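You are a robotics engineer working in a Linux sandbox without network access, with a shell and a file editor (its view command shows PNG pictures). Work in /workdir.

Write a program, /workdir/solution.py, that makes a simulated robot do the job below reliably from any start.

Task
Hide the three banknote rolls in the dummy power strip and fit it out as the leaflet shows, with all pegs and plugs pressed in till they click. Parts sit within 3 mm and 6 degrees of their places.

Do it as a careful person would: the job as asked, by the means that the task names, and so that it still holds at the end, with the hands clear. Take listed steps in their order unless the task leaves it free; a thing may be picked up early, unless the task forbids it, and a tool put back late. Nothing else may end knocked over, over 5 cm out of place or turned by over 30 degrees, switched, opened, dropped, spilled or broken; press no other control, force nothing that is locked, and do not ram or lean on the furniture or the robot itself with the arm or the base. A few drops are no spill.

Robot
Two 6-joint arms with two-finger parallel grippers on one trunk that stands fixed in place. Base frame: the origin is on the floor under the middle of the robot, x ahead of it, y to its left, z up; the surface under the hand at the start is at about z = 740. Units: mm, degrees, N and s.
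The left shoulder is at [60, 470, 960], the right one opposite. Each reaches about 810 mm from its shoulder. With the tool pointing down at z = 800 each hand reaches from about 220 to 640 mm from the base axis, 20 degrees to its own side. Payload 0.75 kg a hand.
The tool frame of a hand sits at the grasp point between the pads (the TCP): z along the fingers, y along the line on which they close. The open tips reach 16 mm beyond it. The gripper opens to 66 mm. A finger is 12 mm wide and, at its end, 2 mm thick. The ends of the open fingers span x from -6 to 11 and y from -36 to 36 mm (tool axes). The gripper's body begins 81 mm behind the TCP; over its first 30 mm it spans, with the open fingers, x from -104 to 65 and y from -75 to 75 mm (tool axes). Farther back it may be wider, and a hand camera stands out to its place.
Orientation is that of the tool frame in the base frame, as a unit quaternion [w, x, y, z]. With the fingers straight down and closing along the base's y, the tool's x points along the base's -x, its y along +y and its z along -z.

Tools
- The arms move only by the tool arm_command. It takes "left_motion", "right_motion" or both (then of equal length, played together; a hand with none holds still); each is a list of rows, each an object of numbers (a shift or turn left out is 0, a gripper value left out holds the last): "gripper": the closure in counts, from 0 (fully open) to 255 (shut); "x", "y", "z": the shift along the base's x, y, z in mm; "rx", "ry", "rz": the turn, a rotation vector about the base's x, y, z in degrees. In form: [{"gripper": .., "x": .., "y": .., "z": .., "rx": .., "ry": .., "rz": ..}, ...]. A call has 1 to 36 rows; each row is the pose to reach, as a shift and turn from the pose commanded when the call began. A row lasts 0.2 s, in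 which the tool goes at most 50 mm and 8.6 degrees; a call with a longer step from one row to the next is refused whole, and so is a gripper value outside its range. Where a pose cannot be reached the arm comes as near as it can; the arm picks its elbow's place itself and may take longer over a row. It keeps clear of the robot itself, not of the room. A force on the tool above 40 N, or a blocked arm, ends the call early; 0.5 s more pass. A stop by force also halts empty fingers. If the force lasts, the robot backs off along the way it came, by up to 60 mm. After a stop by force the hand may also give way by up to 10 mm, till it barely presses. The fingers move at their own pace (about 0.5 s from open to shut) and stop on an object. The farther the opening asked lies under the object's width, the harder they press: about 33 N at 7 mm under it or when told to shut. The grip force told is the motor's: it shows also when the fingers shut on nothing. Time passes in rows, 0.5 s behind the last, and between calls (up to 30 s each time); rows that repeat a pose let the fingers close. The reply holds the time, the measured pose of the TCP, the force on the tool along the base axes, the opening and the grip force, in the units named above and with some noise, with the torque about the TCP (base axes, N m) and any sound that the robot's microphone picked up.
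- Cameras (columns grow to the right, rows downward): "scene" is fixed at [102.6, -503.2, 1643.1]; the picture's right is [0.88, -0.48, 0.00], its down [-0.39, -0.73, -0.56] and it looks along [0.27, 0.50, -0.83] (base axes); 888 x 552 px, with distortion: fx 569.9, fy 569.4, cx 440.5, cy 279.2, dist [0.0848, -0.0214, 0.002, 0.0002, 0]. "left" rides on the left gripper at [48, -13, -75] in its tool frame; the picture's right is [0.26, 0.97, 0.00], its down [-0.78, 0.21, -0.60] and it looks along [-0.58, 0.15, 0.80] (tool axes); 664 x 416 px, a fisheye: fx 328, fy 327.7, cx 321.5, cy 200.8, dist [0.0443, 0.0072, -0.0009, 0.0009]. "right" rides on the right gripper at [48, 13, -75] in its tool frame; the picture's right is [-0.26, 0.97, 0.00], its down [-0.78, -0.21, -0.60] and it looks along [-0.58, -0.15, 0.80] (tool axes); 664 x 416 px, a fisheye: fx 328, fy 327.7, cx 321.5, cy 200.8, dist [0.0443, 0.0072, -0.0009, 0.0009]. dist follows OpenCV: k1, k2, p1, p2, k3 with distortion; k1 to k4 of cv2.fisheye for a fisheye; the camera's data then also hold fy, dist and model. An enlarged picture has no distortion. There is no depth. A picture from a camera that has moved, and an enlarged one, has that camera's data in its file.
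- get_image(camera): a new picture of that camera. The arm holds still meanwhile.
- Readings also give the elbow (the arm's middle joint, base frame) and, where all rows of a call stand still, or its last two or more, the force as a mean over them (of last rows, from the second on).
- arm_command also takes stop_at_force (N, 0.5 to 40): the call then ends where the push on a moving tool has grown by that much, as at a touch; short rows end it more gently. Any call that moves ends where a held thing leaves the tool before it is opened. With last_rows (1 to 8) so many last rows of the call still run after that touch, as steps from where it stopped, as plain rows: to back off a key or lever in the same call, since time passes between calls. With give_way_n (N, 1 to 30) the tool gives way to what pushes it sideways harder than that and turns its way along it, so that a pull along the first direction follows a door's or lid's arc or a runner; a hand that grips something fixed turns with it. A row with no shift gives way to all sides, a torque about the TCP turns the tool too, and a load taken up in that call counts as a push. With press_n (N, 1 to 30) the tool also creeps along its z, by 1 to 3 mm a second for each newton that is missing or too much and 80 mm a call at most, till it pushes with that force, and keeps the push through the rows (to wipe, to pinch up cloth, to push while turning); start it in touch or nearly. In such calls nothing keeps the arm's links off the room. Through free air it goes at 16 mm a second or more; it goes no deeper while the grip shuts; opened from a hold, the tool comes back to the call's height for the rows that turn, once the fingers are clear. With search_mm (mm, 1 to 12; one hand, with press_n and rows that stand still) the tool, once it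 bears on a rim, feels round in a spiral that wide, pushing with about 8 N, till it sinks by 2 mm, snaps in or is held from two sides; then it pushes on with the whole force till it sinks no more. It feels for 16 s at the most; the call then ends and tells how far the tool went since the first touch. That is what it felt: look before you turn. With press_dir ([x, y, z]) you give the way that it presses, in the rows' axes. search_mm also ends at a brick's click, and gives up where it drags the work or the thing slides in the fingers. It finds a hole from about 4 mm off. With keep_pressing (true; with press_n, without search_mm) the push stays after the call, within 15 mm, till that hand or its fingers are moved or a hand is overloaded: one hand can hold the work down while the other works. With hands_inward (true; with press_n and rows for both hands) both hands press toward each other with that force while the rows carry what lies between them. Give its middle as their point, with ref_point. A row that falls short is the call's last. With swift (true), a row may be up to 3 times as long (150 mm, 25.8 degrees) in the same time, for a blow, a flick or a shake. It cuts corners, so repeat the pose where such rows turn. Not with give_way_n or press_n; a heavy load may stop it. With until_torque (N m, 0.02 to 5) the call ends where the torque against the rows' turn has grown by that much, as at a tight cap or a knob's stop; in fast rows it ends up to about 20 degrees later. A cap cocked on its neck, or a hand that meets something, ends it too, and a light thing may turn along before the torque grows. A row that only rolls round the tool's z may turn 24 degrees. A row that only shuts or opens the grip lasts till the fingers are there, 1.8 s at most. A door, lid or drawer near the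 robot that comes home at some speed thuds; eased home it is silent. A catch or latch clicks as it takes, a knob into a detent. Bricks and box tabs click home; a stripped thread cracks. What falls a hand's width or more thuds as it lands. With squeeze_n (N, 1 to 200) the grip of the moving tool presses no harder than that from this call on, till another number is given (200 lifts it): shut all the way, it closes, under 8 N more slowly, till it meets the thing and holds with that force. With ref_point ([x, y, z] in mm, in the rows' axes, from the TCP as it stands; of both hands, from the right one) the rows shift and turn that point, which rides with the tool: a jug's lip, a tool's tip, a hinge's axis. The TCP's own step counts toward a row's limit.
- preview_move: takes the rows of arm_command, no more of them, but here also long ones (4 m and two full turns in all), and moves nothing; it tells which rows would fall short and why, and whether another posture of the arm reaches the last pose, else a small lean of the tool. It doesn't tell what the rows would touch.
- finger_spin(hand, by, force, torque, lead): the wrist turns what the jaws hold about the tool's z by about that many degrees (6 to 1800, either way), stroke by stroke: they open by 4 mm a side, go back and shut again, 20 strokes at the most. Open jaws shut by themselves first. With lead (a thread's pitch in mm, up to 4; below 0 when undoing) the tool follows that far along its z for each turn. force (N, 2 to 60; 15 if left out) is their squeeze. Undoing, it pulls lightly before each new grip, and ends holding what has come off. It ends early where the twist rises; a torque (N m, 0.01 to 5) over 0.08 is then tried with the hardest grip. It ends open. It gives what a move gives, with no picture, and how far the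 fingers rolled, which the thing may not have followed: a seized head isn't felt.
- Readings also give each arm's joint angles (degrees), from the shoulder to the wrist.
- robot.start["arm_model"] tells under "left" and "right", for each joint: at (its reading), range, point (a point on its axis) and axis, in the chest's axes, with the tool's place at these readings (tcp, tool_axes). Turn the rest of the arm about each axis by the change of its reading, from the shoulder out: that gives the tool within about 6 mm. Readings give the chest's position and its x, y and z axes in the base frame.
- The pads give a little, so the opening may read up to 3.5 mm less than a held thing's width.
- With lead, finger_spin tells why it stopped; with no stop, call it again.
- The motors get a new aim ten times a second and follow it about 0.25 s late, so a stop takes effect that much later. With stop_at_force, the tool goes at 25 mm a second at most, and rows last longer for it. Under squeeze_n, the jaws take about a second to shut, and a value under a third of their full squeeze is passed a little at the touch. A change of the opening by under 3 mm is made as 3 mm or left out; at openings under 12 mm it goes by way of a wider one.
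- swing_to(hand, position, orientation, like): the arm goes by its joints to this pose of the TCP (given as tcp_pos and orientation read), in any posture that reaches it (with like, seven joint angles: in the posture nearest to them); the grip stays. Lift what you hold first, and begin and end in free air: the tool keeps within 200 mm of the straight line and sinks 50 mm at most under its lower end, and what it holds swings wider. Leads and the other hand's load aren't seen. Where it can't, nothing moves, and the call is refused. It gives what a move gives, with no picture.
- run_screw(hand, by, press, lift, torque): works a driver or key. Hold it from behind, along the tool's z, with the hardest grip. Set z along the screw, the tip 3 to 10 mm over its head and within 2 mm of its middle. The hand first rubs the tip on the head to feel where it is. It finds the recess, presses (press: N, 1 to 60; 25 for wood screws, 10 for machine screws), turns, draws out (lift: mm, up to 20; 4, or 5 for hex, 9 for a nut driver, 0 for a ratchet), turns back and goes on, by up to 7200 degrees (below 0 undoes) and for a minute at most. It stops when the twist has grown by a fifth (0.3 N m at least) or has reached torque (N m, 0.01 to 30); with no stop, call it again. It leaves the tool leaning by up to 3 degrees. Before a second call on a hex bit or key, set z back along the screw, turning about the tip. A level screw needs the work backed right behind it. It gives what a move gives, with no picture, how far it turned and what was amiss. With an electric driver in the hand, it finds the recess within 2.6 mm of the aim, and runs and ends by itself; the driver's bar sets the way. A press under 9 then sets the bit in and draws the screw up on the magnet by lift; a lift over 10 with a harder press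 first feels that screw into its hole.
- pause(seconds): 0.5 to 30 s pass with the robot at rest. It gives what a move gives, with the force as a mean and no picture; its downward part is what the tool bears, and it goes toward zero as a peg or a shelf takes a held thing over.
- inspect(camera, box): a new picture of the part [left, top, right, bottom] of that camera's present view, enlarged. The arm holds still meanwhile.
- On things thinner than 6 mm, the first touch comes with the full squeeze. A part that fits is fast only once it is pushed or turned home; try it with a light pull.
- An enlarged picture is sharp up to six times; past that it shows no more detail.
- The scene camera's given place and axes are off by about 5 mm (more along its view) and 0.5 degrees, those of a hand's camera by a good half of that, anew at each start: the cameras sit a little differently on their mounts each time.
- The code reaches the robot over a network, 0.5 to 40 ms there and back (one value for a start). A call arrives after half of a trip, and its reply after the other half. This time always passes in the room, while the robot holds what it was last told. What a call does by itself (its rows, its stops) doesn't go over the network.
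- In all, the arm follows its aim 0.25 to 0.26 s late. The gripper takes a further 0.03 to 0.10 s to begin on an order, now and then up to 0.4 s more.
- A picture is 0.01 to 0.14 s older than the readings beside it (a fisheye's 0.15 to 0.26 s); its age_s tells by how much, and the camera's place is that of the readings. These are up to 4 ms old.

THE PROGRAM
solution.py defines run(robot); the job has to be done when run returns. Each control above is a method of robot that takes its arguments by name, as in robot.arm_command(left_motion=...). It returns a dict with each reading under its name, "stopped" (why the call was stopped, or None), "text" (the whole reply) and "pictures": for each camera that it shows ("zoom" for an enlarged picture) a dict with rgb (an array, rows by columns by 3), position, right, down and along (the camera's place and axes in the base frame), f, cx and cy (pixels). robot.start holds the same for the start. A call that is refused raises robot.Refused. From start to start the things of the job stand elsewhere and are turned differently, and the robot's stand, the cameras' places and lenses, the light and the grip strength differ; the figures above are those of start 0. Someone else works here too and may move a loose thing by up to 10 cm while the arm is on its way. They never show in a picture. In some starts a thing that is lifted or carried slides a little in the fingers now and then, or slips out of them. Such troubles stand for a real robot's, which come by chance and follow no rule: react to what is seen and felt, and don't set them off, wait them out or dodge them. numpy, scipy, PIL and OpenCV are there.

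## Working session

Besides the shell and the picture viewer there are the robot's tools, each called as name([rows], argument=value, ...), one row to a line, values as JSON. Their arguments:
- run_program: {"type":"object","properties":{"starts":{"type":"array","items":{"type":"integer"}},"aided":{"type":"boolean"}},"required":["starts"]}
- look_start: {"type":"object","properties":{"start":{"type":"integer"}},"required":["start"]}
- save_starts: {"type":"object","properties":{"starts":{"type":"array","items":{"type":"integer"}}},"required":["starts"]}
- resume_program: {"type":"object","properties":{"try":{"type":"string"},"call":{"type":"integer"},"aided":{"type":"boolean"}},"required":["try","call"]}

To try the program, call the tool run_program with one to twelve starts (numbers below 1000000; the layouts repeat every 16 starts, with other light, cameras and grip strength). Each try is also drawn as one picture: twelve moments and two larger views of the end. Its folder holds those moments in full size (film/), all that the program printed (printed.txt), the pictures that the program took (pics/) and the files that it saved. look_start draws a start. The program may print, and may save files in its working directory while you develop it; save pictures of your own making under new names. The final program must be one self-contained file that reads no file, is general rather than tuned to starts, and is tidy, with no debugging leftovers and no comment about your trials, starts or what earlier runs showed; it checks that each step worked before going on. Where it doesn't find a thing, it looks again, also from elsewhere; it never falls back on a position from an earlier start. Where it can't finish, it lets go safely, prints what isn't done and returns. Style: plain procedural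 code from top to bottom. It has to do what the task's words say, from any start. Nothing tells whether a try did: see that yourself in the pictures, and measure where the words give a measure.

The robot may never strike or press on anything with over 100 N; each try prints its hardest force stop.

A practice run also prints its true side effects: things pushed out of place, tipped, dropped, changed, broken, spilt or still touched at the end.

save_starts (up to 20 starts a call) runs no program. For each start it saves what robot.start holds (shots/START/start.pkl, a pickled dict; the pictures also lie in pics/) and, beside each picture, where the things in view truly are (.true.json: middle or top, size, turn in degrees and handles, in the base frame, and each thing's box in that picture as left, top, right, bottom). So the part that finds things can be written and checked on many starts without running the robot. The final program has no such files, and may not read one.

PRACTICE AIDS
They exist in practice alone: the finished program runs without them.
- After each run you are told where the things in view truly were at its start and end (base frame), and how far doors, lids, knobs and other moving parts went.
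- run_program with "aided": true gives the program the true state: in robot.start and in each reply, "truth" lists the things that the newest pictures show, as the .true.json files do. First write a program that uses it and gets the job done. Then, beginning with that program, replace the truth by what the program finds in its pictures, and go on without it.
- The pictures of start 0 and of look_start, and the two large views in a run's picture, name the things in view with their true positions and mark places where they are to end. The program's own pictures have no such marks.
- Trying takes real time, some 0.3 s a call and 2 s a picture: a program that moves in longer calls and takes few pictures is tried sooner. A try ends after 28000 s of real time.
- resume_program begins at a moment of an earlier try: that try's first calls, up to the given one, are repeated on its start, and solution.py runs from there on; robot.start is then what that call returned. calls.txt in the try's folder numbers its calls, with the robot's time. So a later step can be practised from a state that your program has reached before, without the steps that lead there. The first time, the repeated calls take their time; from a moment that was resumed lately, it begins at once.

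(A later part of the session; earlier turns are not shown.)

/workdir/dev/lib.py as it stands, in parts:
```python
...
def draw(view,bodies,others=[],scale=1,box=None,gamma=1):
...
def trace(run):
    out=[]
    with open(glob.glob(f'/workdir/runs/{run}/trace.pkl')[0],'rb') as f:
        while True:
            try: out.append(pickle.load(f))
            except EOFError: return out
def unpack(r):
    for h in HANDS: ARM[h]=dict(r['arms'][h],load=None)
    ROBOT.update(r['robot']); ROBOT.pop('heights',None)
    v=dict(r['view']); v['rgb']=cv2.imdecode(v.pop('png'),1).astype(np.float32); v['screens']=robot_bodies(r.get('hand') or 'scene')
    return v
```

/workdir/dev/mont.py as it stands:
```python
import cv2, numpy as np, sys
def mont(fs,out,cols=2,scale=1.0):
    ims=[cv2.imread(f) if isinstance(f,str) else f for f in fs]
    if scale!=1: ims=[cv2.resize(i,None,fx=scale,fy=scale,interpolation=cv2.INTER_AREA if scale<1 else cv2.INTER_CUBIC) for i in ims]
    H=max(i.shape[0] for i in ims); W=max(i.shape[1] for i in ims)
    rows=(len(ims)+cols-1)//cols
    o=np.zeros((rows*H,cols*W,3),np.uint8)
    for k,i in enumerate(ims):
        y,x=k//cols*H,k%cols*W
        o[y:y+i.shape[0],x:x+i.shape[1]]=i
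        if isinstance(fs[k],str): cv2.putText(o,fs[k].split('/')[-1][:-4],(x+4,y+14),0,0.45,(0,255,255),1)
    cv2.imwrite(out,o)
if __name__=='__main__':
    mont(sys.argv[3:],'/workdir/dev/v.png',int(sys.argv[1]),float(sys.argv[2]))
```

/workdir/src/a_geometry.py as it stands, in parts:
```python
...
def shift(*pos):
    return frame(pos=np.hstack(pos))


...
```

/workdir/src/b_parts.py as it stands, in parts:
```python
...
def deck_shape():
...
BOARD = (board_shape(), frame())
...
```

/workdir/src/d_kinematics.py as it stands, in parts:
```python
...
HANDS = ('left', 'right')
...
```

run_program(starts=[0,9], aided=true)

```text
start 0: the program ran to its end; ended at 157 s after 85 calls; force stops 0; side effects: none; picture: runs/010_start0/film.png
truly, at the start (base frame, mm): blue banknote roll middle [518.0, 245.0, 759.0], turned 0.0 degrees; blue banknote roll middle [458.0, 245.0, 759.0], turned 0.0 degrees; blue banknote roll middle [398.0, 245.0, 759.0], turned 0.0 degrees; socket deck middle [385.0, 0.0, 756.0], turned -90.0 degrees; switch insert middle [332.0, 285.0, 762.0], turned -100.0 degrees; red socket insert middle [368.0, 360.0, 760.0], turned -90.0 degrees; yellow socket insert middle [577.0, 360.0, 757.0], turned 19.0 degrees; green socket insert middle [264.0, 324.0, 760.0], turned -80.0 degrees; blue socket insert middle [254.0, 258.0, 760.0], turned -16.0 degrees; face frame middle [293.0, 0.0, 754.0], turned -90.0 degrees; locking peg middle [397.0, -194.0, 757.0], turned 100.0 degrees; locking peg middle [373.0, -303.0, 757.0], turned -20.0 degrees; phone charger middle [538.0, -296.0, 761.0], turned -141.0 degrees; mains adaptor middle [251.0, -323.0, 764.0], turned 87.0 degrees; night light middle [508.0, -240.0,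 779.0], turned -90.0 degrees; mosquito repeller middle [449.0, -316.0, 768.0], turned -116.0 degrees
truly, at the end (base frame, mm): blue banknote roll middle [518.0, 245.0, 759.0], turned 0.0 degrees; blue banknote roll middle [458.0, 245.0, 759.0], turned 0.0 degrees; blue banknote roll middle [398.0, 245.0, 759.0], turned 0.0 degrees; socket deck middle [385.0, 0.0, 756.0], turned -90.0 degrees; switch insert middle [316.0, 209.0, 762.0], turned -101.0 degrees; red socket insert middle [368.0, 360.0, 760.0], turned -90.0 degrees; yellow socket insert middle [577.0, 360.0, 757.0], turned 19.0 degrees; green socket insert middle [264.0, 324.0, 760.0], turned -80.0 degrees; blue socket insert middle [254.0, 258.0, 760.0], turned -16.0 degrees; face frame middle [293.0, 0.0, 754.0], turned -90.0 degrees; locking peg middle [397.0, -194.0, 757.0], turned 100.0 degrees; locking peg middle [373.0, -303.0, 757.0], turned -20.0 degrees; phone charger middle [538.0, -296.0, 761.0], turned -141.0 degrees; mains adaptor middle [251.0, -323.0, 764.0], turned 87.0 degrees; night light middle [508.0, -240.0, 779.0], turned -90.0 degrees; mosquito repeller middle [449.0, -316.0, 768.0], turned -117.0 degrees

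start 9: the program ran to its end; ended at 185 s after 86 calls; force stops 0; side effects: none; picture: runs/010_start9/film.png
truly, at the start (base frame, mm): blue banknote roll middle [618.0, 345.0, 759.0], turned 0.0 degrees; blue banknote roll middle [558.0, 345.0, 759.0], turned 0.0 degrees; blue banknote roll middle [498.0, 345.0, 759.0], turned 0.0 degrees; socket deck middle [485.0, 100.0, 756.0], turned -90.0 degrees; switch insert middle [394.0, 374.0, 762.0], turned 6.0 degrees; red socket insert middle [538.0, 480.0, 760.0], turned 60.0 degrees; yellow socket insert middle [762.0, 402.0, 752.0], turned -134.0 degrees; green socket insert middle [384.0, 474.0, 760.0], turned 3.0 degrees; blue socket insert middle [416.0, 308.0, 760.0], turned 88.0 degrees; face frame middle [393.0, 100.0, 754.0], turned -90.0 degrees; locking peg middle [452.0, -300.0, 757.0], turned 160.0 degrees; locking peg middle [518.0, -251.0, 757.0], turned 81.0 degrees; phone charger middle [689.0, -214.0, 753.0], turned -10.0 degrees; mains adaptor middle [632.0, -280.0, 764.0], turned 54.0 degrees; night light middle [598.0, -93.0, 769.0], turned -175.0 degrees; mosquito repeller middle [348.0, -263.0, 768.0], turned 175.0 degrees
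truly, at the end (base frame, mm): blue banknote roll middle [618.0, 345.0, 759.0], turned 0.0 degrees; blue banknote roll middle [558.0, 345.0, 759.0], turned 0.0 degrees; blue banknote roll middle [498.0, 345.0, 759.0], turned 0.0 degrees; socket deck middle [485.0, 100.0, 756.0], turned -90.0 degrees; switch insert middle [394.0, 374.0, 762.0], turned 6.0 degrees; red socket insert middle [538.0, 480.0, 760.0], turned 60.0 degrees; yellow socket insert middle [762.0, 402.0, 752.0], turned -134.0 degrees; green socket insert middle [384.0, 474.0, 760.0], turned 3.0 degrees; blue socket insert middle [416.0, 308.0, 760.0], turned 88.0 degrees; face frame middle [393.0, 100.0, 754.0], turned -90.0 degrees; locking peg middle [452.0, -300.0, 757.0], turned 160.0 degrees; locking peg middle [518.0, -251.0, 757.0], turned 81.0 degrees; phone charger middle [689.0, -214.0, 753.0], turned -10.0 degrees; mains adaptor middle [632.0, -280.0, 764.0], turned 54.0 degrees; night light middle [598.0, -93.0, 769.0], turned -175.0 degrees; mosquito repeller middle [348.0, -263.0, 768.0], turned 175.0 degrees
```

```bash
cd /workdir; cut -c1-215 runs/010_start0/log.txt | sed 's/  */ /g' | awk 'NR<16 || NR%4==0'; ls -la runs/010_start0 | head -20
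```

```text
calib 1.0
calib 0.99
scene 0.82
left blue socket insert True miss [ 0.48 0.61 0.46 -0.34 0.01 0.58] share 0.94 innov [-6.17 4.68 -3.85 2.05 -3.26 -1.43] sd [12.99 13.18 11.88 2.17 2.04 2.09] 0.2
left blue socket insert True miss [ 0.37 -0.18 0.05 0.26 -0.04 -0.47] share 0.94 innov [-0.8 1.22 -0.69 0.28 0.11 -0.13] sd [1.37 1.31 1.15 0.35 0.39 0.34] 0.07
left green socket insert True miss [0.19 0.1 0.13 0.17 0.12 0.33] share 0.94 innov [ 1.34 0.76 -0.3 0.28 -0.09 -0.04] sd [1.46 1.37 1.06 0.31 0.36 0.29] 0.07
left green socket insert True miss [-0.57 -0.03 -0.02 0.09 0.29 0.57] share 0.77 innov [ 0.09 -0.54 0.51 -0.09 -0.06 -0.05] sd [1.38 1.28 1.55 0.36 0.41 0.32] 0.07
left switch insert True miss [-0.22 -0.1 -0.16 -0.03 0.21 0.17] share 0.91 innov [-0.18 1.27 -0.94 0.26 -0. 0.06] sd [1.3 1.73 1.78 0.41 0.43 0.34] 0.07
left switch insert True miss [ 0.02 -0.25 -0.24 -0.44 -0.15 0.55] share 0.94 innov [-0.9 -0.89 -0.21 -0.07 0.05 -0.04] sd [1.21 1.32 1.13 0.42 0.37 0.38] 0.06
left deck+ True miss [ 0.05 -0.38 -0.19 -0.55 0.27 0.36] share 0.85 innov [ 0.55 -0.01 1.18 -0. -0.02 0.2 ] sd [2.14 1.5 2.35 0.43 0.41 0.36] 0.1
left deck+ True miss [ 0.12 0.38 0.76 0.36 0.18 -0.01] share 0.83 innov [-0.19 0.07 -0.16 0.07 0.02 0.05] sd [0.77 0.76 0.8 0.24 0.23 0.23] 0.09
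left red socket insert True miss [-0.13 -0.29 0.27 0.37 0.23 0.08] share 0.95 innov [-0.02 0.31 -0.17 0.08 -0.04 0.05] sd [1.35 1.41 1.26 0.35 0.35 0.32] 0.06
left red socket insert True miss [ 0.04 -0.09 -0.05 0.15 -0.17 0.15] share 1.0 innov [ 0.06 0.07 -0.21 -0.03 0.01 -0.02] sd [1.17 0.86 1.07 0.25 0.29 0.24] 0.03
left roll True miss [-0.17 -0.52 -0.47 -0.28 -0.25 0.37] share 0.98 innov [-0.26 -0.09 0.24 0.08 0.06 0.02] sd [1.22 1.26 1.28 0.33 0.34 0.31] 0.08
left roll True miss [ 0.08 -0.04 0.3 -0.12 0.21 -0.17] share 0.96 innov [-0. -0. 0.2 0.04 0.05 -0.04] sd [0.83 0.85 0.83 0.25 0.26 0.25] 0.07
left base+ True miss [ 0.02 -0.64 0.59 -0.22 -0.13 0.39] share 0.98 innov [-1.3 -0.19 -0.25 0.25 0.08 0.1 ] sd [1.36 1.38 1.33 0.4 0.37 0.37] 0.1
error [-13.91 3.08 -1.66 0.07 0.05 0.27 1.07 0.6 -0.5 -4.09 -0.71 2.36 0. -0.12 0.21 1.52 1.24 0. -0.61 0.21 -0.06 0.06 -0.08 0.06]
right stick True miss [-0.12 0.24 0.54 -0.21 0.3 0.27] share 0.94 innov [-0.15 0.31 -0.07 0.17 0.06 -0.06] sd [1.13 1.11 1.09 0.34 0.35 0.34] 0.08
right locking peg True miss [-0. 0.08 -0.16 -0.04 -0.17 0.26] share 0.92 innov [-0.08 -0.43 0.1 -0.03 0.06 0. ] sd [0.87 0.85 0.84 0.26 0.27 0.26] 0.08
right mosquito repeller True miss [-0.06 -0.12 -0.19 -0.23 -0.15 0.53] share 0.94 innov [-0.71 0.15 -0.06 -0.28 -0.01 0.09] sd [1.35 1.23 1.16 0.36 0.37 0.35] 0.08
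right night light True miss [-0.03 -0.54 -0.57 -0.29 -0.51 0.58] share 0.92 innov [-0.07 -0.69 0.07 -0.11 -0.07 -0. ] sd [1.17 1.11 1.09 0.32 0.34 0.33] 0.08
total 18444
drwxr-xr-x  4 agent agent     4096 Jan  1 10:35 .
drwxr-xr-x 17 agent agent     4096 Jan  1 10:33 ..
-rw-r--r--  1 agent agent     1770 Jan  1  1970 calls.txt
drwxr-xr-x  2 agent agent     4096 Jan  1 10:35 film
-rw-r--r--  1 agent agent  1372901 Jan  1  1970 film.png
-rw-r--r--  1 agent agent     5851 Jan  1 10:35 log.txt
drwxr-xr-x  2 agent agent     4096 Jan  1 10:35 pics
-rw-r--r--  1 agent agent        0 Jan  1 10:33 printed.txt
-rw-r--r--  1 agent agent    55745 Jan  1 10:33 solution.py
-rw-r--r--  1 agent agent 17419141 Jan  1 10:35 trace.pkl
```

run_program(starts=[1,2,3,4,5,6,7,10,11,13,14,15], aided=true)

```text
start 1: the program ran to its end; ended at 185 s after 88 calls; force stops 0; side effects: none; picture: runs/011_start1/film.png
truly, at the start (base frame, mm): blue banknote roll middle [568.0, 295.0, 759.0], turned 0.0 degrees; blue banknote roll middle [508.0, 295.0, 759.0], turned 0.0 degrees; blue banknote roll middle [448.0, 295.0, 759.0], turned 0.0 degrees; socket deck middle [435.0, 50.0, 756.0], turned -90.0 degrees; switch insert middle [379.0, 258.0, 762.0], turned -140.0 degrees; red socket insert middle [430.0, 447.0, 760.0], turned 122.0 degrees; yellow socket insert middle [526.0, 404.0, 760.0], turned 122.0 degrees; green socket insert middle [324.0, 381.0, 760.0], turned -32.0 degrees; blue socket insert middle [395.0, 375.0, 760.0], turned 81.0 degrees; face frame middle [343.0, 50.0, 754.0], turned -90.0 degrees; locking peg middle [345.0, -233.0, 757.0], turned 116.0 degrees; locking peg middle [412.0, -331.0, 757.0], turned -136.0 degrees; phone charger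 middle [664.0, -281.0, 753.0], turned -97.0 degrees; mains adaptor middle [506.0, -205.0, 764.0], turned -35.0 degrees; night light middle [589.0, -151.0, 768.0], turned -11.0 degrees; mosquito repeller middle [491.0, -341.0, 768.0], turned -82.0 degrees
truly, at the end (base frame, mm): blue banknote roll middle [568.0, 295.0, 759.0], turned 0.0 degrees; blue banknote roll middle [508.0, 295.0, 759.0], turned 0.0 degrees; blue banknote roll middle [448.0, 295.0, 759.0], turned 0.0 degrees; socket deck middle [435.0, 50.0, 756.0], turned -90.0 degrees; switch insert middle [379.0, 258.0, 762.0], turned -140.0 degrees; red socket insert middle [430.0, 447.0, 760.0], turned 122.0 degrees; yellow socket insert middle [526.0, 404.0, 760.0], turned 122.0 degrees; green socket insert middle [324.0, 381.0, 760.0], turned -32.0 degrees; blue socket insert middle [395.0, 375.0, 760.0], turned 81.0 degrees; face frame middle [343.0, 50.0, 754.0], turned -90.0 degrees; locking peg middle [345.0, -233.0, 757.0], turned 116.0 degrees; locking peg middle [412.0, -331.0, 757.0], turned -136.0 degrees; phone charger middle [664.0, -281.0, 753.0], turned -97.0 degrees; mains adaptor middle [506.0, -205.0, 764.0], turned -35.0 degrees; night light middle [589.0, -151.0, 768.0], turned -11.0 degrees; mosquito repeller middle [491.0, -341.0, 768.0], turned -82.0 degrees

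start 2: the program ran to its end; ended at 147 s after 82 calls; force stops 0; side effects: none; picture: runs/011_start2/film.png
truly, at the start (base frame, mm): blue banknote roll middle [518.0, 345.0, 759.0], turned 0.0 degrees; blue banknote roll middle [458.0, 345.0, 759.0], turned 0.0 degrees; blue banknote roll middle [398.0, 345.0, 759.0], turned 0.0 degrees; socket deck middle [385.0, 100.0, 756.0], turned -90.0 degrees; switch insert middle [287.0, 316.0, 762.0], turned -23.0 degrees; red socket insert middle [356.0, 505.0, 760.0], turned -85.0 degrees; yellow socket insert middle [547.0, 433.0, 760.0], turned 1.0 degrees; green socket insert middle [299.0, 423.0, 760.0], turned 151.0 degrees; blue socket insert middle [483.0, 496.0, 760.0], turned 155.0 degrees; face frame middle [293.0, 100.0, 754.0], turned -90.0 degrees; locking peg middle [320.0, -100.0, 757.0], turned -136.0 degrees; locking peg middle [276.0, -208.0, 757.0], turned -75.0 degrees; phone charger middle [492.0, -264.0, 761.0], turned 36.0 degrees; mains adaptor middle [357.0, -204.0, 764.0], turned 177.0 degrees; night light middle [463.0, -154.0, 768.0], turned -125.0 degrees; mosquito repeller middle [367.0, -312.0, 768.0], turned -87.0 degrees
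truly, at the end (base frame, mm): blue banknote roll middle [518.0, 345.0, 759.0], turned 0.0 degrees; blue banknote roll middle [458.0, 345.0, 759.0], turned 0.0 degrees; blue banknote roll middle [398.0, 345.0, 759.0], turned 0.0 degrees; socket deck middle [385.0, 100.0, 756.0], turned -90.0 degrees; switch insert middle [287.0, 316.0, 762.0], turned -23.0 degrees; red socket insert middle [356.0, 505.0, 760.0], turned -85.0 degrees; yellow socket insert middle [547.0, 433.0, 760.0], turned 1.0 degrees; green socket insert middle [299.0, 423.0, 760.0], turned 151.0 degrees; blue socket insert middle [483.0, 496.0, 760.0], turned 155.0 degrees; face frame middle [293.0, 100.0, 754.0], turned -90.0 degrees; locking peg middle [320.0, -100.0, 757.0], turned -136.0 degrees; locking peg middle [276.0, -208.0, 757.0], turned -75.0 degrees; phone charger middle [492.0, -264.0, 761.0], turned 36.0 degrees; mains adaptor middle [357.0, -204.0, 764.0], turned 177.0 degrees; night light middle [463.0, -154.0, 768.0], turned -125.0 degrees; mosquito repeller middle [367.0, -312.0, 768.0], turned -87.0 degrees

start 3: the program ran to its end; ended at 195 s after 90 calls; force stops 0; side effects: none; picture: runs/011_start3/film.png
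truly, at the start (base frame, mm): blue banknote roll middle [618.0, 245.0, 759.0], turned 0.0 degrees; blue banknote roll middle [558.0, 245.0, 759.0], turned 0.0 degrees; blue banknote roll middle [498.0, 245.0, 759.0], turned 0.0 degrees; socket deck middle [485.0, 0.0, 756.0], turned -90.0 degrees; switch insert middle [442.0, 240.0, 762.0], turned 44.0 degrees; red socket insert middle [464.0, 329.0, 760.0], turned 75.0 degrees; yellow socket insert middle [674.0, 339.0, 758.0], turned -169.0 degrees; green socket insert middle [355.0, 341.0, 760.0], turned 156.0 degrees; blue socket insert middle [543.0, 360.0, 760.0], turned -90.0 degrees; face frame middle [393.0, 0.0, 754.0], turned -90.0 degrees; locking peg middle [335.0, -306.0, 757.0], turned 110.0 degrees; locking peg middle [644.0, -393.0, 757.0], turned 62.0 degrees; phone charger middle [635.0, -291.0, 761.0], turned 63.0 degrees; mains adaptor middle [476.0, -370.0, 764.0], turned 140.0 degrees; night light middle [575.0, -199.0, 768.0], turned 64.0 degrees; mosquito repeller middle [548.0, -340.0, 768.0], turned -93.0 degrees
truly, at the end (base frame, mm): blue banknote roll middle [618.0, 245.0, 759.0], turned 0.0 degrees; blue banknote roll middle [558.0, 245.0, 759.0], turned 0.0 degrees; blue banknote roll middle [498.0, 245.0, 759.0], turned 0.0 degrees; socket deck middle [491.0, -59.0, 756.0], turned -90.0 degrees; switch insert middle [442.0, 240.0, 762.0], turned 44.0 degrees; red socket insert middle [464.0, 329.0, 760.0], turned 75.0 degrees; yellow socket insert middle [674.0, 339.0, 758.0], turned -169.0 degrees; green socket insert middle [355.0, 341.0, 760.0], turned 156.0 degrees; blue socket insert middle [543.0, 360.0, 760.0], turned -90.0 degrees; face frame middle [393.0, 0.0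, 754.0], turned -90.0 degrees; locking peg middle [335.0, -306.0, 757.0], turned 110.0 degrees; locking peg middle [644.0, -393.0, 757.0], turned 62.0 degrees; phone charger middle [635.0, -291.0, 761.0], turned 63.0 degrees; mains adaptor middle [476.0, -370.0, 764.0], turned 140.0 degrees; night light middle [575.0, -199.0, 768.0], turned 64.0 degrees; mosquito repeller middle [548.0, -340.0, 768.0], turned -93.0 degrees

start 4: the program ran to its end; ended at 175 s after 85 calls; force stops 0; side effects: none; picture: runs/011_start4/film.png
truly, at the start (base frame, mm): blue banknote roll middle [618.0, 245.0, 759.0], turned 0.0 degrees; blue banknote roll middle [558.0, 245.0, 759.0], turned 0.0 degrees; blue banknote roll middle [498.0, 245.0, 759.0], turned 0.0 degrees; socket deck middle [485.0, 0.0, 756.0], turned -90.0 degrees; switch insert middle [429.0, 235.0, 762.0], turned 151.0 degrees; red socket insert middle [475.0, 404.0, 760.0], turned 69.0 degrees; yellow socket insert middle [658.0, 322.0, 760.0], turned 64.0 degrees; green socket insert middle [389.0, 402.0, 760.0], turned 170.0 degrees; blue socket insert middle [556.0, 411.0, 760.0], turned 11.0 degrees; face frame middle [393.0, 0.0, 754.0], turned -90.0 degrees; locking peg middle [505.0, -264.0, 757.0], turned 64.0 degrees; locking peg middle [386.0, -199.0, 757.0], turned 23.0 degrees; phone charger middle [692.0, -333.0, 756.0], turned -45.0 degrees; mains adaptor middle [488.0, -406.0, 764.0], turned -6.0 degrees; night light middle [711.0, -250.0, 761.0], turned -24.0 degrees; mosquito repeller middle [485.0, -349.0, 768.0], turned -6.0 degrees
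truly, at the end (base frame, mm): blue banknote roll middle [618.0, 245.0, 759.0], turned 0.0 degrees; blue banknote roll middle [558.0, 245.0, 759.0], turned 0.0 degrees; blue banknote roll middle [498.0, 245.0, 759.0], turned 0.0 degrees; socket deck middle [485.0, 0.0, 756.0], turned -90.0 degrees; switch insert middle [429.0, 235.0, 762.0], turned 151.0 degrees; red socket insert middle [475.0, 404.0, 760.0], turned 69.0 degrees; yellow socket insert middle [658.0, 322.0, 760.0], turned 64.0 degrees; green socket insert middle [389.0, 402.0, 760.0], turned 170.0 degrees; blue socket insert middle [556.0, 411.0, 760.0], turned 11.0 degrees; face frame middle [393.0, 0.0, 754.0], turned -90.0 degrees; locking peg middle [505.0, -264.0, 757.0], turned 64.0 degrees; locking peg middle [386.0, -199.0, 757.0], turned 23.0 degrees; phone charger middle [692.0, -333.0, 756.0], turned -45.0 degrees; mains adaptor middle [488.0, -406.0, 764.0], turned -6.0 degrees; night light middle [711.0, -250.0, 761.0], turned -24.0 degrees; mosquito repeller middle [485.0, -349.0, 768.0], turned -6.0 degrees

start 5: the program ran to its end; ended at 170 s after 88 calls; force stops 0; side effects: none; picture: runs/011_start5/film.png
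truly, at the start (base frame, mm): blue banknote roll middle [568.0, 295.0, 759.0], turned 0.0 degrees; blue banknote roll middle [508.0, 295.0, 759.0], turned 0.0 degrees; blue banknote roll middle [448.0, 295.0, 759.0], turned 0.0 degrees; socket deck middle [435.0, 50.0, 756.0], turned -90.0 degrees; switch insert middle [388.0, 339.0, 762.0], turned -8.0 degrees; red socket insert middle [416.0, 432.0, 760.0], turned -13.0 degrees; yellow socket insert middle [755.0, 368.0, 752.0], turned 168.0 degrees; green socket insert middle [309.0, 438.0, 760.0], turned -72.0 degrees; blue socket insert middle [579.0, 438.0, 760.0], turned 51.0 degrees; face frame middle [345.0, 30.0, 754.0], turned -90.0 degrees; locking peg middle [413.0, -325.0, 757.0], turned 75.0 degrees; locking peg middle [406.0, -248.0, 757.0], turned 83.0 degrees; phone charger middle [522.0, -280.0, 761.0], turned 170.0 degrees; mains adaptor middle [610.0, -323.0, 764.0], turned -112.0 degrees; night light middle [596.0, -199.0, 769.0], turned -38.0 degrees; mosquito repeller middle [304.0, -262.0, 768.0], turned -170.0 degrees
truly, at the end (base frame, mm): blue banknote roll middle [568.0, 295.0, 759.0], turned 0.0 degrees; blue banknote roll middle [508.0, 295.0, 759.0], turned 0.0 degrees; blue banknote roll middle [448.0, 295.0, 759.0], turned 0.0 degrees; socket deck middle [435.0, 50.0, 756.0], turned -90.0 degrees; switch insert middle [388.0, 339.0, 762.0], turned -8.0 degrees; red socket insert middle [416.0, 432.0, 760.0], turned -13.0 degrees; yellow socket insert middle [755.0, 368.0, 752.0], turned 168.0 degrees; green socket insert middle [309.0, 438.0, 760.0], turned -72.0 degrees; blue socket insert middle [579.0, 438.0, 760.0], turned 51.0 degrees; face frame middle [345.0,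 30.0, 754.0], turned -90.0 degrees; locking peg middle [413.0, -325.0, 757.0], turned 75.0 degrees; locking peg middle [406.0, -248.0, 757.0], turned 83.0 degrees; phone charger middle [522.0, -280.0, 761.0], turned 170.0 degrees; mains adaptor middle [610.0, -323.0, 764.0], turned -112.0 degrees; night light middle [596.0, -199.0, 769.0], turned -38.0 degrees; mosquito repeller middle [304.0, -262.0, 768.0], turned -170.0 degrees

start 6: the program ran to its end; ended at 162 s after 84 calls; force stops 0; side effects: none; picture: runs/011_start6/film.png
truly, at the start (base frame, mm): blue banknote roll middle [568.0, 295.0, 759.0], turned 0.0 degrees; blue banknote roll middle [508.0, 295.0, 759.0], turned 0.0 degrees; blue banknote roll middle [448.0, 295.0, 759.0], turned 0.0 degrees; socket deck middle [435.0, 50.0, 756.0], turned -90.0 degrees; switch insert middle [391.0, 367.0, 762.0], turned 95.0 degrees; red socket insert middle [328.0, 364.0, 760.0], turned 86.0 degrees; yellow socket insert middle [634.0, 357.0, 756.0], turned 87.0 degrees; green socket insert middle [568.0, 420.0, 760.0], turned -90.0 degrees; blue socket insert middle [487.0, 428.0, 760.0], turned -54.0 degrees; face frame middle [343.0, 50.0, 754.0], turned -90.0 degrees; locking peg middle [596.0, -323.0, 755.0], turned 116.0 degrees; locking peg middle [299.0, -244.0, 757.0], turned 50.0 degrees; phone charger middle [518.0, -270.0, 761.0], turned 170.0 degrees; mains adaptor middle [415.0, -197.0, 764.0], turned 153.0 degrees; night light middle [657.0, -207.0, 761.0], turned 34.0 degrees; mosquito repeller middle [301.0, -321.0, 768.0], turned 166.0 degrees
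truly, at the end (base frame, mm): blue banknote roll middle [568.0, 295.0, 759.0], turned 0.0 degrees; blue banknote roll middle [508.0, 295.0, 759.0], turned 0.0 degrees; blue banknote roll middle [448.0, 295.0, 759.0], turned 0.0 degrees; socket deck middle [435.0, 50.0, 756.0], turned -90.0 degrees; switch insert middle [391.0, 367.0, 762.0], turned 95.0 degrees; red socket insert middle [328.0, 364.0, 760.0], turned 86.0 degrees; yellow socket insert middle [634.0, 357.0, 756.0], turned 87.0 degrees; green socket insert middle [568.0, 420.0, 760.0], turned -90.0 degrees; blue socket insert middle [487.0, 428.0, 760.0], turned -54.0 degrees; face frame middle [343.0, 50.0, 754.0], turned -90.0 degrees; locking peg middle [596.0, -323.0, 755.0], turned 116.0 degrees; locking peg middle [299.0, -244.0, 757.0], turned 50.0 degrees; phone charger middle [518.0, -270.0, 761.0], turned 170.0 degrees; mains adaptor middle [415.0, -197.0, 764.0], turned 153.0 degrees; night light middle [657.0, -207.0, 761.0], turned 34.0 degrees; mosquito repeller middle [301.0, -321.0, 768.0], turned 166.0 degrees

start 7: the program ran to its end; ended at 153 s after 83 calls; force stops 0; side effects: none; picture: runs/011_start7/film.png
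truly, at the start (base frame, mm): blue banknote roll middle [568.0, 295.0, 759.0], turned 0.0 degrees; blue banknote roll middle [508.0, 295.0, 759.0], turned 0.0 degrees; blue banknote roll middle [448.0, 295.0, 759.0], turned 0.0 degrees; socket deck middle [435.0, 50.0, 756.0], turned -90.0 degrees; switch insert middle [398.0, 347.0, 762.0], turned 180.0 degrees; red socket insert middle [366.0, 446.0, 760.0], turned -50.0 degrees; yellow socket insert middle [596.0, 400.0, 760.0], turned 100.0 degrees; green socket insert middle [309.0, 273.0, 760.0], turned 4.0 degrees; blue socket insert middle [458.0, 445.0, 760.0], turned -114.0 degrees; face frame middle [343.0, 50.0, 754.0], turned -90.0 degrees; locking peg middle [416.0, -262.0, 757.0], turned 94.0 degrees; locking peg middle [295.0, -234.0, 751.0], turned 121.0 degrees; phone charger middle [558.0, -275.0, 779.0], turned -90.0 degrees; mains adaptor middle [296.0, -310.0, 764.0], turned 176.0 degrees; night light middle [660.0, -208.0, 761.0], turned 45.0 degrees; mosquito repeller middle [481.0, -337.0, 768.0], turned -108.0 degrees
truly, at the end (base frame, mm): blue banknote roll middle [568.0, 295.0, 759.0], turned 0.0 degrees; blue banknote roll middle [508.0, 295.0, 759.0], turned 0.0 degrees; blue banknote roll middle [448.0, 295.0, 759.0], turned 0.0 degrees; socket deck middle [435.0, 50.0, 756.0], turned -90.0 degrees; switch insert middle [393.0, 272.0, 762.0], turned -179.0 degrees; red socket insert middle [366.0, 446.0, 760.0], turned -50.0 degrees; yellow socket insert middle [596.0, 400.0, 760.0], turned 100.0 degrees; green socket insert middle [309.0, 273.0, 760.0], turned 4.0 degrees; blue socket insert middle [458.0, 445.0, 760.0], turned -114.0 degrees; face frame middle [343.0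, 50.0, 754.0], turned -90.0 degrees; locking peg middle [416.0, -262.0, 757.0], turned 94.0 degrees; locking peg middle [295.0, -234.0, 751.0], turned 122.0 degrees; phone charger middle [558.0, -275.0, 779.0], turned -90.0 degrees; mains adaptor middle [296.0, -310.0, 764.0], turned 176.0 degrees; night light middle [660.0, -208.0, 761.0], turned 45.0 degrees; mosquito repeller middle [481.0, -337.0, 768.0], turned -108.0 degrees

start 10: the program ran to its end; ended at 161 s after 84 calls; force stops 0; side effects: none; picture: runs/011_start10/film.png
truly, at the start (base frame, mm): blue banknote roll middle [618.0, 245.0, 759.0], turned 0.0 degrees; blue banknote roll middle [558.0, 245.0, 759.0], turned 0.0 degrees; blue banknote roll middle [498.0, 245.0, 759.0], turned 0.0 degrees; socket deck middle [485.0, 0.0, 756.0], turned -90.0 degrees; switch insert middle [363.0, 236.0, 762.0], turned 46.0 degrees; red socket insert middle [461.0, 404.0, 760.0], turned -141.0 degrees; yellow socket insert middle [649.0, 324.0, 760.0], turned 165.0 degrees; green socket insert middle [435.0, 325.0, 760.0], turned 25.0 degrees; blue socket insert middle [446.0, 257.0, 760.0], turned 108.0 degrees; face frame middle [393.0, 0.0, 754.0], turned -90.0 degrees; locking peg middle [434.0, -261.0, 757.0], turned 26.0 degrees; locking peg middle [353.0, -289.0, 757.0], turned 28.0 degrees; phone charger middle [645.0, -320.0, 761.0], turned 4.0 degrees; mains adaptor middle [460.0, -214.0, 764.0], turned -4.0 degrees; night light middle [686.0, -100.0, 760.0], turned 138.0 degrees; mosquito repeller middle [481.0, -352.0, 768.0], turned 74.0 degrees
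truly, at the end (base frame, mm): blue banknote roll middle [618.0, 245.0, 759.0], turned 0.0 degrees; blue banknote roll middle [558.0, 245.0, 759.0], turned 0.0 degrees; blue banknote roll middle [498.0, 245.0, 759.0], turned 0.0 degrees; socket deck middle [496.0, 28.0, 756.0], turned -90.0 degrees; switch insert middle [363.0, 236.0, 762.0], turned 46.0 degrees; red socket insert middle [461.0, 404.0, 760.0], turned -141.0 degrees; yellow socket insert middle [649.0, 324.0, 760.0], turned 165.0 degrees; green socket insert middle [435.0, 325.0, 760.0], turned 25.0 degrees; blue socket insert middle [446.0, 257.0, 760.0], turned 108.0 degrees; face frame middle [393.0, 0.0, 754.0], turned -90.0 degrees; locking peg middle [434.0, -261.0, 757.0], turned 26.0 degrees; locking peg middle [353.0, -289.0, 757.0], turned 28.0 degrees; phone charger middle [645.0, -320.0, 761.0], turned 4.0 degrees; mains adaptor middle [460.0, -214.0, 764.0], turned -4.0 degrees; night light middle [686.0, -100.0, 760.0], turned 138.0 degrees; mosquito repeller middle [481.0, -352.0, 768.0], turned 72.0 degrees

start 11: the program ran to its end; ended at 174 s after 85 calls; force stops 0; side effects: none; picture: runs/011_start11/film.png
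truly, at the start (base frame, mm): blue banknote roll middle [568.0, 295.0, 759.0], turned 0.0 degrees; blue banknote roll middle [508.0, 295.0, 759.0], turned 0.0 degrees; blue banknote roll middle [448.0, 295.0, 759.0], turned 0.0 degrees; socket deck middle [435.0, 50.0, 756.0], turned -90.0 degrees; switch insert middle [390.0, 252.0, 762.0], turned 21.0 degrees; red socket insert middle [395.0, 357.0, 760.0], turned 79.0 degrees; yellow socket insert middle [683.0, 355.0, 752.0], turned 116.0 degrees; green socket insert middle [302.0, 386.0, 760.0], turned -96.0 degrees; blue socket insert middle [476.0, 442.0, 760.0], turned -46.0 degrees; face frame middle [343.0, 50.0, 754.0], turned -90.0 degrees; locking peg middle [436.0, -353.0, 757.0], turned 131.0 degrees; locking peg middle [326.0, -304.0, 757.0], turned -162.0 degrees; phone charger middle [514.0, -293.0, 761.0], turned 26.0 degrees; mains adaptor middle [463.0, -190.0, 782.0], turned -90.0 degrees; night light middle [590.0, -160.0, 768.0], turned -12.0 degrees; mosquito repeller middle [409.0, -303.0, 768.0], turned -148.0 degrees
truly, at the end (base frame, mm): blue banknote roll middle [568.0, 295.0, 759.0], turned 0.0 degrees; blue banknote roll middle [508.0, 295.0, 759.0], turned 0.0 degrees; blue banknote roll middle [448.0, 295.0, 759.0], turned 0.0 degrees; socket deck middle [435.0, 50.0, 756.0], turned -90.0 degrees; switch insert middle [390.0, 252.0, 762.0], turned 21.0 degrees; red socket insert middle [395.0, 357.0, 760.0], turned 79.0 degrees; yellow socket insert middle [683.0, 355.0, 752.0], turned 116.0 degrees; green socket insert middle [302.0, 386.0, 760.0], turned -96.0 degrees; blue socket insert middle [476.0, 442.0, 760.0], turned -46.0 degrees; face frame middle [343.0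, 50.0, 754.0], turned -90.0 degrees; locking peg middle [436.0, -353.0, 757.0], turned 131.0 degrees; locking peg middle [326.0, -304.0, 757.0], turned -162.0 degrees; phone charger middle [514.0, -293.0, 761.0], turned 26.0 degrees; mains adaptor middle [463.0, -190.0, 782.0], turned -90.0 degrees; night light middle [590.0, -160.0, 768.0], turned -12.0 degrees; mosquito repeller middle [409.0, -303.0, 768.0], turned -148.0 degrees

start 13: the program ran to its end; ended at 171 s after 86 calls; force stops 0; side effects: none; picture: runs/011_start13/film.png
truly, at the start (base frame, mm): blue banknote roll middle [568.0, 245.0, 759.0], turned 0.0 degrees; blue banknote roll middle [508.0, 245.0, 759.0], turned 0.0 degrees; blue banknote roll middle [448.0, 245.0, 759.0], turned 0.0 degrees; socket deck middle [435.0, 0.0, 756.0], turned -90.0 degrees; switch insert middle [325.0, 240.0, 762.0], turned 172.0 degrees; red socket insert middle [391.0, 340.0, 760.0], turned -93.0 degrees; yellow socket insert middle [627.0, 312.0, 757.0], turned 173.0 degrees; green socket insert middle [304.0, 371.0, 760.0], turned 24.0 degrees; blue socket insert middle [541.0, 394.0, 760.0], turned -131.0 degrees; face frame middle [343.0, 0.0, 754.0], turned -90.0 degrees; locking peg middle [377.0, -313.0, 757.0], turned 57.0 degrees; locking peg middle [271.0, -327.0, 762.0], turned 173.0 degrees; phone charger middle [684.0, -335.0, 753.0], turned 145.0 degrees; mains adaptor middle [498.0, -393.0, 764.0], turned -64.0 degrees; night light middle [525.0, -279.0, 768.0], turned 176.0 degrees; mosquito repeller middle [438.0, -201.0, 768.0], turned -88.0 degrees
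truly, at the end (base frame, mm): blue banknote roll middle [568.0, 245.0, 759.0], turned 0.0 degrees; blue banknote roll middle [508.0, 245.0, 759.0], turned 0.0 degrees; blue banknote roll middle [448.0, 245.0, 759.0], turned 0.0 degrees; socket deck middle [435.0, 0.0, 756.0], turned -90.0 degrees; switch insert middle [325.0, 240.0, 762.0], turned 172.0 degrees; red socket insert middle [391.0, 340.0, 760.0], turned -93.0 degrees; yellow socket insert middle [627.0, 312.0, 757.0], turned 173.0 degrees; green socket insert middle [304.0, 371.0, 760.0], turned 24.0 degrees; blue socket insert middle [541.0, 394.0, 760.0], turned -131.0 degrees; face frame middle [343.0, 0.0, 754.0], turned -90.0 degrees; locking peg middle [377.0, -313.0, 757.0], turned 57.0 degrees; locking peg middle [271.0, -327.0, 762.0], turned 173.0 degrees; phone charger middle [684.0, -335.0, 753.0], turned 145.0 degrees; mains adaptor middle [498.0, -393.0, 764.0], turned -64.0 degrees; night light middle [525.0, -279.0, 768.0], turned 176.0 degrees; mosquito repeller middle [438.0, -201.0, 768.0], turned -88.0 degrees

start 14: the program ran to its end; ended at 199 s after 89 calls; force stops 0; side effects: none; picture: runs/011_start14/film.png
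truly, at the start (base frame, mm): blue banknote roll middle [618.0, 245.0, 759.0], turned 0.0 degrees; blue banknote roll middle [558.0, 245.0, 759.0], turned 0.0 degrees; blue banknote roll middle [498.0, 245.0, 759.0], turned 0.0 degrees; socket deck middle [485.0, 0.0, 756.0], turned -90.0 degrees; switch insert middle [381.0, 231.0, 762.0], turned 52.0 degrees; red socket insert middle [478.0, 319.0, 760.0], turned 12.0 degrees; yellow socket insert middle [614.0, 349.0, 760.0], turned -160.0 degrees; green socket insert middle [355.0, 333.0, 760.0], turned -149.0 degrees; blue socket insert middle [542.0, 406.0, 760.0], turned 109.0 degrees; face frame middle [393.0, 0.0, 754.0], turned -90.0 degrees; locking peg middle [451.0, -197.0, 757.0], turned -167.0 degrees; locking peg middle [338.0, -121.0, 751.0], turned 142.0 degrees; phone charger middle [575.0, -308.0, 761.0], turned 161.0 degrees; mains adaptor middle [639.0, -391.0, 764.0], turned -117.0 degrees; night light middle [701.0, -274.0, 761.0], turned 42.0 degrees; mosquito repeller middle [505.0, -376.0, 768.0], turned -17.0 degrees
truly, at the end (base frame, mm): blue banknote roll middle [618.0, 245.0, 759.0], turned 0.0 degrees; blue banknote roll middle [558.0, 245.0, 759.0], turned 0.0 degrees; blue banknote roll middle [498.0, 245.0, 759.0], turned 0.0 degrees; socket deck middle [485.0, 0.0, 756.0], turned -90.0 degrees; switch insert middle [381.0, 231.0, 762.0], turned 52.0 degrees; red socket insert middle [478.0, 319.0, 760.0], turned 12.0 degrees; yellow socket insert middle [614.0, 349.0, 760.0], turned -160.0 degrees; green socket insert middle [355.0, 333.0, 760.0], turned -149.0 degrees; blue socket insert middle [542.0, 406.0, 760.0], turned 109.0 degrees; face frame middle [393.0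, 0.0, 754.0], turned -90.0 degrees; locking peg middle [451.0, -197.0, 757.0], turned -167.0 degrees; locking peg middle [338.0, -121.0, 751.0], turned 142.0 degrees; phone charger middle [575.0, -308.0, 761.0], turned 161.0 degrees; mains adaptor middle [639.0, -391.0, 764.0], turned -117.0 degrees; night light middle [701.0, -274.0, 761.0], turned 42.0 degrees; mosquito repeller middle [505.0, -376.0, 768.0], turned -17.0 degrees

start 15: the program ran to its end; ended at 166 s after 86 calls; force stops 0; side effects: none; picture: runs/011_start15/film.png
truly, at the start (base frame, mm): blue banknote roll middle [568.0, 295.0, 759.0], turned 0.0 degrees; blue banknote roll middle [508.0, 295.0, 759.0], turned 0.0 degrees; blue banknote roll middle [448.0, 295.0, 759.0], turned 0.0 degrees; socket deck middle [435.0, 50.0, 756.0], turned -90.0 degrees; switch insert middle [380.0, 277.0, 762.0], turned -173.0 degrees; red socket insert middle [435.0, 386.0, 760.0], turned 79.0 degrees; yellow socket insert middle [752.0, 360.0, 752.0], turned -90.0 degrees; green socket insert middle [326.0, 368.0, 760.0], turned -144.0 degrees; blue socket insert middle [559.0, 418.0, 760.0], turned -58.0 degrees; face frame middle [343.0, 50.0, 754.0], turned -90.0 degrees; locking peg middle [545.0, -332.0, 757.0], turned 123.0 degrees; locking peg middle [392.0, -199.0, 757.0], turned -171.0 degrees; phone charger middle [595.0, -286.0, 761.0], turned 146.0 degrees; mains adaptor middle [466.0, -338.0, 764.0], turned 106.0 degrees; night light middle [521.0, -151.0, 769.0], turned -97.0 degrees; mosquito repeller middle [309.0, -318.0, 768.0], turned -169.0 degrees
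truly, at the end (base frame, mm): blue banknote roll middle [568.0, 295.0, 759.0], turned 0.0 degrees; blue banknote roll middle [508.0, 295.0, 759.0], turned 0.0 degrees; blue banknote roll middle [448.0, 295.0, 759.0], turned 0.0 degrees; socket deck middle [435.0, 50.0, 756.0], turned -90.0 degrees; switch insert middle [380.0, 277.0, 762.0], turned -173.0 degrees; red socket insert middle [435.0, 386.0, 760.0], turned 79.0 degrees; yellow socket insert middle [752.0, 360.0, 752.0], turned -90.0 degrees; green socket insert middle [326.0, 368.0, 760.0], turned -144.0 degrees; blue socket insert middle [559.0, 418.0, 760.0], turned -58.0 degrees; face frame middle [343.0, 50.0, 754.0], turned -90.0 degrees; locking peg middle [545.0, -332.0, 757.0], turned 123.0 degrees; locking peg middle [392.0, -199.0, 757.0], turned -171.0 degrees; phone charger middle [595.0, -286.0, 761.0], turned 146.0 degrees; mains adaptor middle [466.0, -338.0, 764.0], turned 106.0 degrees; night light middle [521.0, -151.0, 769.0], turned -97.0 degrees; mosquito repeller middle [309.0, -318.0, 768.0], turned -169.0 degrees
```

```bash
cd /workdir/dev; cat > t.py <<'E'
from lib import *
RUNS=sorted(glob.glob('/workdir/runs/01[01]_start*'),key=lambda r:int(r.split('start')[1]))
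E={h:[] for h in HANDS}; Z=[]; SH=[]; M=[]
for run in RUNS:
    R=trace(run.split('/')[-1]); 
    for h in HANDS:
        r=[x for x in R if x.get('hand')==h]; E[h].append(r[-1]['arms'][h]['error'][:18])
        Z+=[x['innov']/x['sd'] for x in r[1:]]; SH+=[x['share'] for x in r]
        M.append(np.mean([x['miss']*x['way'] for x in r],0))
    for x in R:
        if x.get('share',1)<.65: print(run[-7:],x['tag'],round(x['share'],2),x['innov'])
for h in HANDS: print(h,'mean',np.mean(E[h],0),'\n   sd',np.std(E[h],0))
print('z rms',np.sqrt(np.mean(np.square(Z),0)),np.abs(Z).max(0),np.percentile(SH,[1,5,50]))
print('miss mean',np.mean(M,0),'sd between arms',np.std(M,0))
E
python3 t.py; grep -h "no viewpoint\|calib" ../runs/011*/log.txt | sort | uniq -c
```

```text
_start2 yellow socket insert 0.43 [-0.94 -0.4  -0.65  0.08  0.15 -0.04]
_start3 base+ 0.6 [ 0.54  2.45  0.66  0.34 -0.52  0.29]
_start3 base+ 0.58 [-0.13  0.59  0.74 -0.11  0.08 -0.02]
_start3 deck- 0.5 [ 1.22 -2.36 -0.04  0.09 -0.16 -0.09]
_start3 night light 0.61 [ 0.04 -1.02 -1.07 -0.43  0.14 -0.28]
_start3 base- 0.52 [-0.82 -0.93 -0.54 -0.06 -0.21 -0.15]
_start3 base- 0.62 [-0.82 -0.62  0.1   0.11 -0.19 -0.03]
_start5 yellow socket insert 0.0 [0. 0. 0. 0. 0. 0.]
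_start9 mosquito repeller 0.55 [-7.64  9.19 -6.15  0.23  1.86  0.61]
_start9 stick 0.5 [-0.81 -0.67  2.18  0.67 -0.14 -0.11]
_start9 locking peg 0.58 [-1.21 -2.89  1.79  0.4  -0.15  0.04]
start10 blue socket insert 0.53 [-0.18  0.09 -0.34  0.05  0.11 -0.02]
start10 deck+ 0.57 [-0.97 -0.65  1.18 -0.22 -0.16 -0.08]
start10 roll 0.48 [-0.24  0.36  0.05  0.03  0.18  0.06]
start10 base+ 0.5 [ 0.17 -0.35  0.54 -0.07 -0.25  0.08]
start10 base+ 0.58 [ 0.24  0.33  0.22 -0.09  0.16  0.09]
start10 yellow socket insert 0.57 [-0.07 -0.25 -0.14  0.03 -0.09 -0.11]
start10 deck- 0.55 [-0.05 -1.75 -0.26  0.01 -0.02  0.25]
start14 switch insert 0.65 [-0.39  3.43  3.25 -0.78  0.45 -0.07]
start15 yellow socket insert 0.0 [0. 0. 0. 0. 0. 0.]
left mean [-0.78  0.18  1.68 -0.04  0.09  0.05  0.02  0.07 -0.09 -0.18  0.17  0.84  0.   -0.11  0.4   1.7   1.69  0.  ] 
   sd [6.62 3.28 5.1  0.15 0.21 0.17 0.63 0.58 0.33 2.07 1.11 2.13 0.   0.26 0.46 0.32 0.65 0.  ]
right mean [-3.23 -0.53  2.3  -0.1   0.09 -0.08  0.1   0.68 -0.55 -0.15 -0.14  0.4   0.   -0.24  0.31  1.46  1.26 -0.  ] 
   sd [5.86 2.1  4.21 0.11 0.2  0.19 0.68 0.78 0.46 1.66 1.17 2.3  0.   0.2  0.2  0.56 0.5  0.  ]
z rms [0.57 0.78 0.58 0.71 0.44 0.35] [2.02 5.97 2.64 9.2  2.55 2.2 ] [0.5  0.68 0.91]
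miss mean [ 0.06 -0.18  0.25 -0.07  0.09  0.25] sd between arms [0.05 0.1  0.19 0.08 0.13 0.07]
      1 calib 0.71
      1 calib 0.97
      2 calib 0.98
      9 calib 0.99
     11 calib 1.0
      1 no viewpoint night light
```

```bash
cd /workdir/dev; cat > t2.py <<'E'
from lib import *
ims=[]
for run,tag in (('011_start4','deck+'),('011_start13','deck-'),('011_start7','base+'),('011_start2','base-'),('011_start5','stick'),('011_start14','roll')):
    R=trace(run); r=[x for x in R if x['tag']==tag][1]; v=unpack(r)
    ims.append(draw(v,[BOARD,(deck_shape(),shift(-93,0,0))],gamma=.8,scale=1.3,box=(60,0,620,330)))
mont(ims,'v.png',2,1)
E
python3 t2.py
```

```text
(no output)
```

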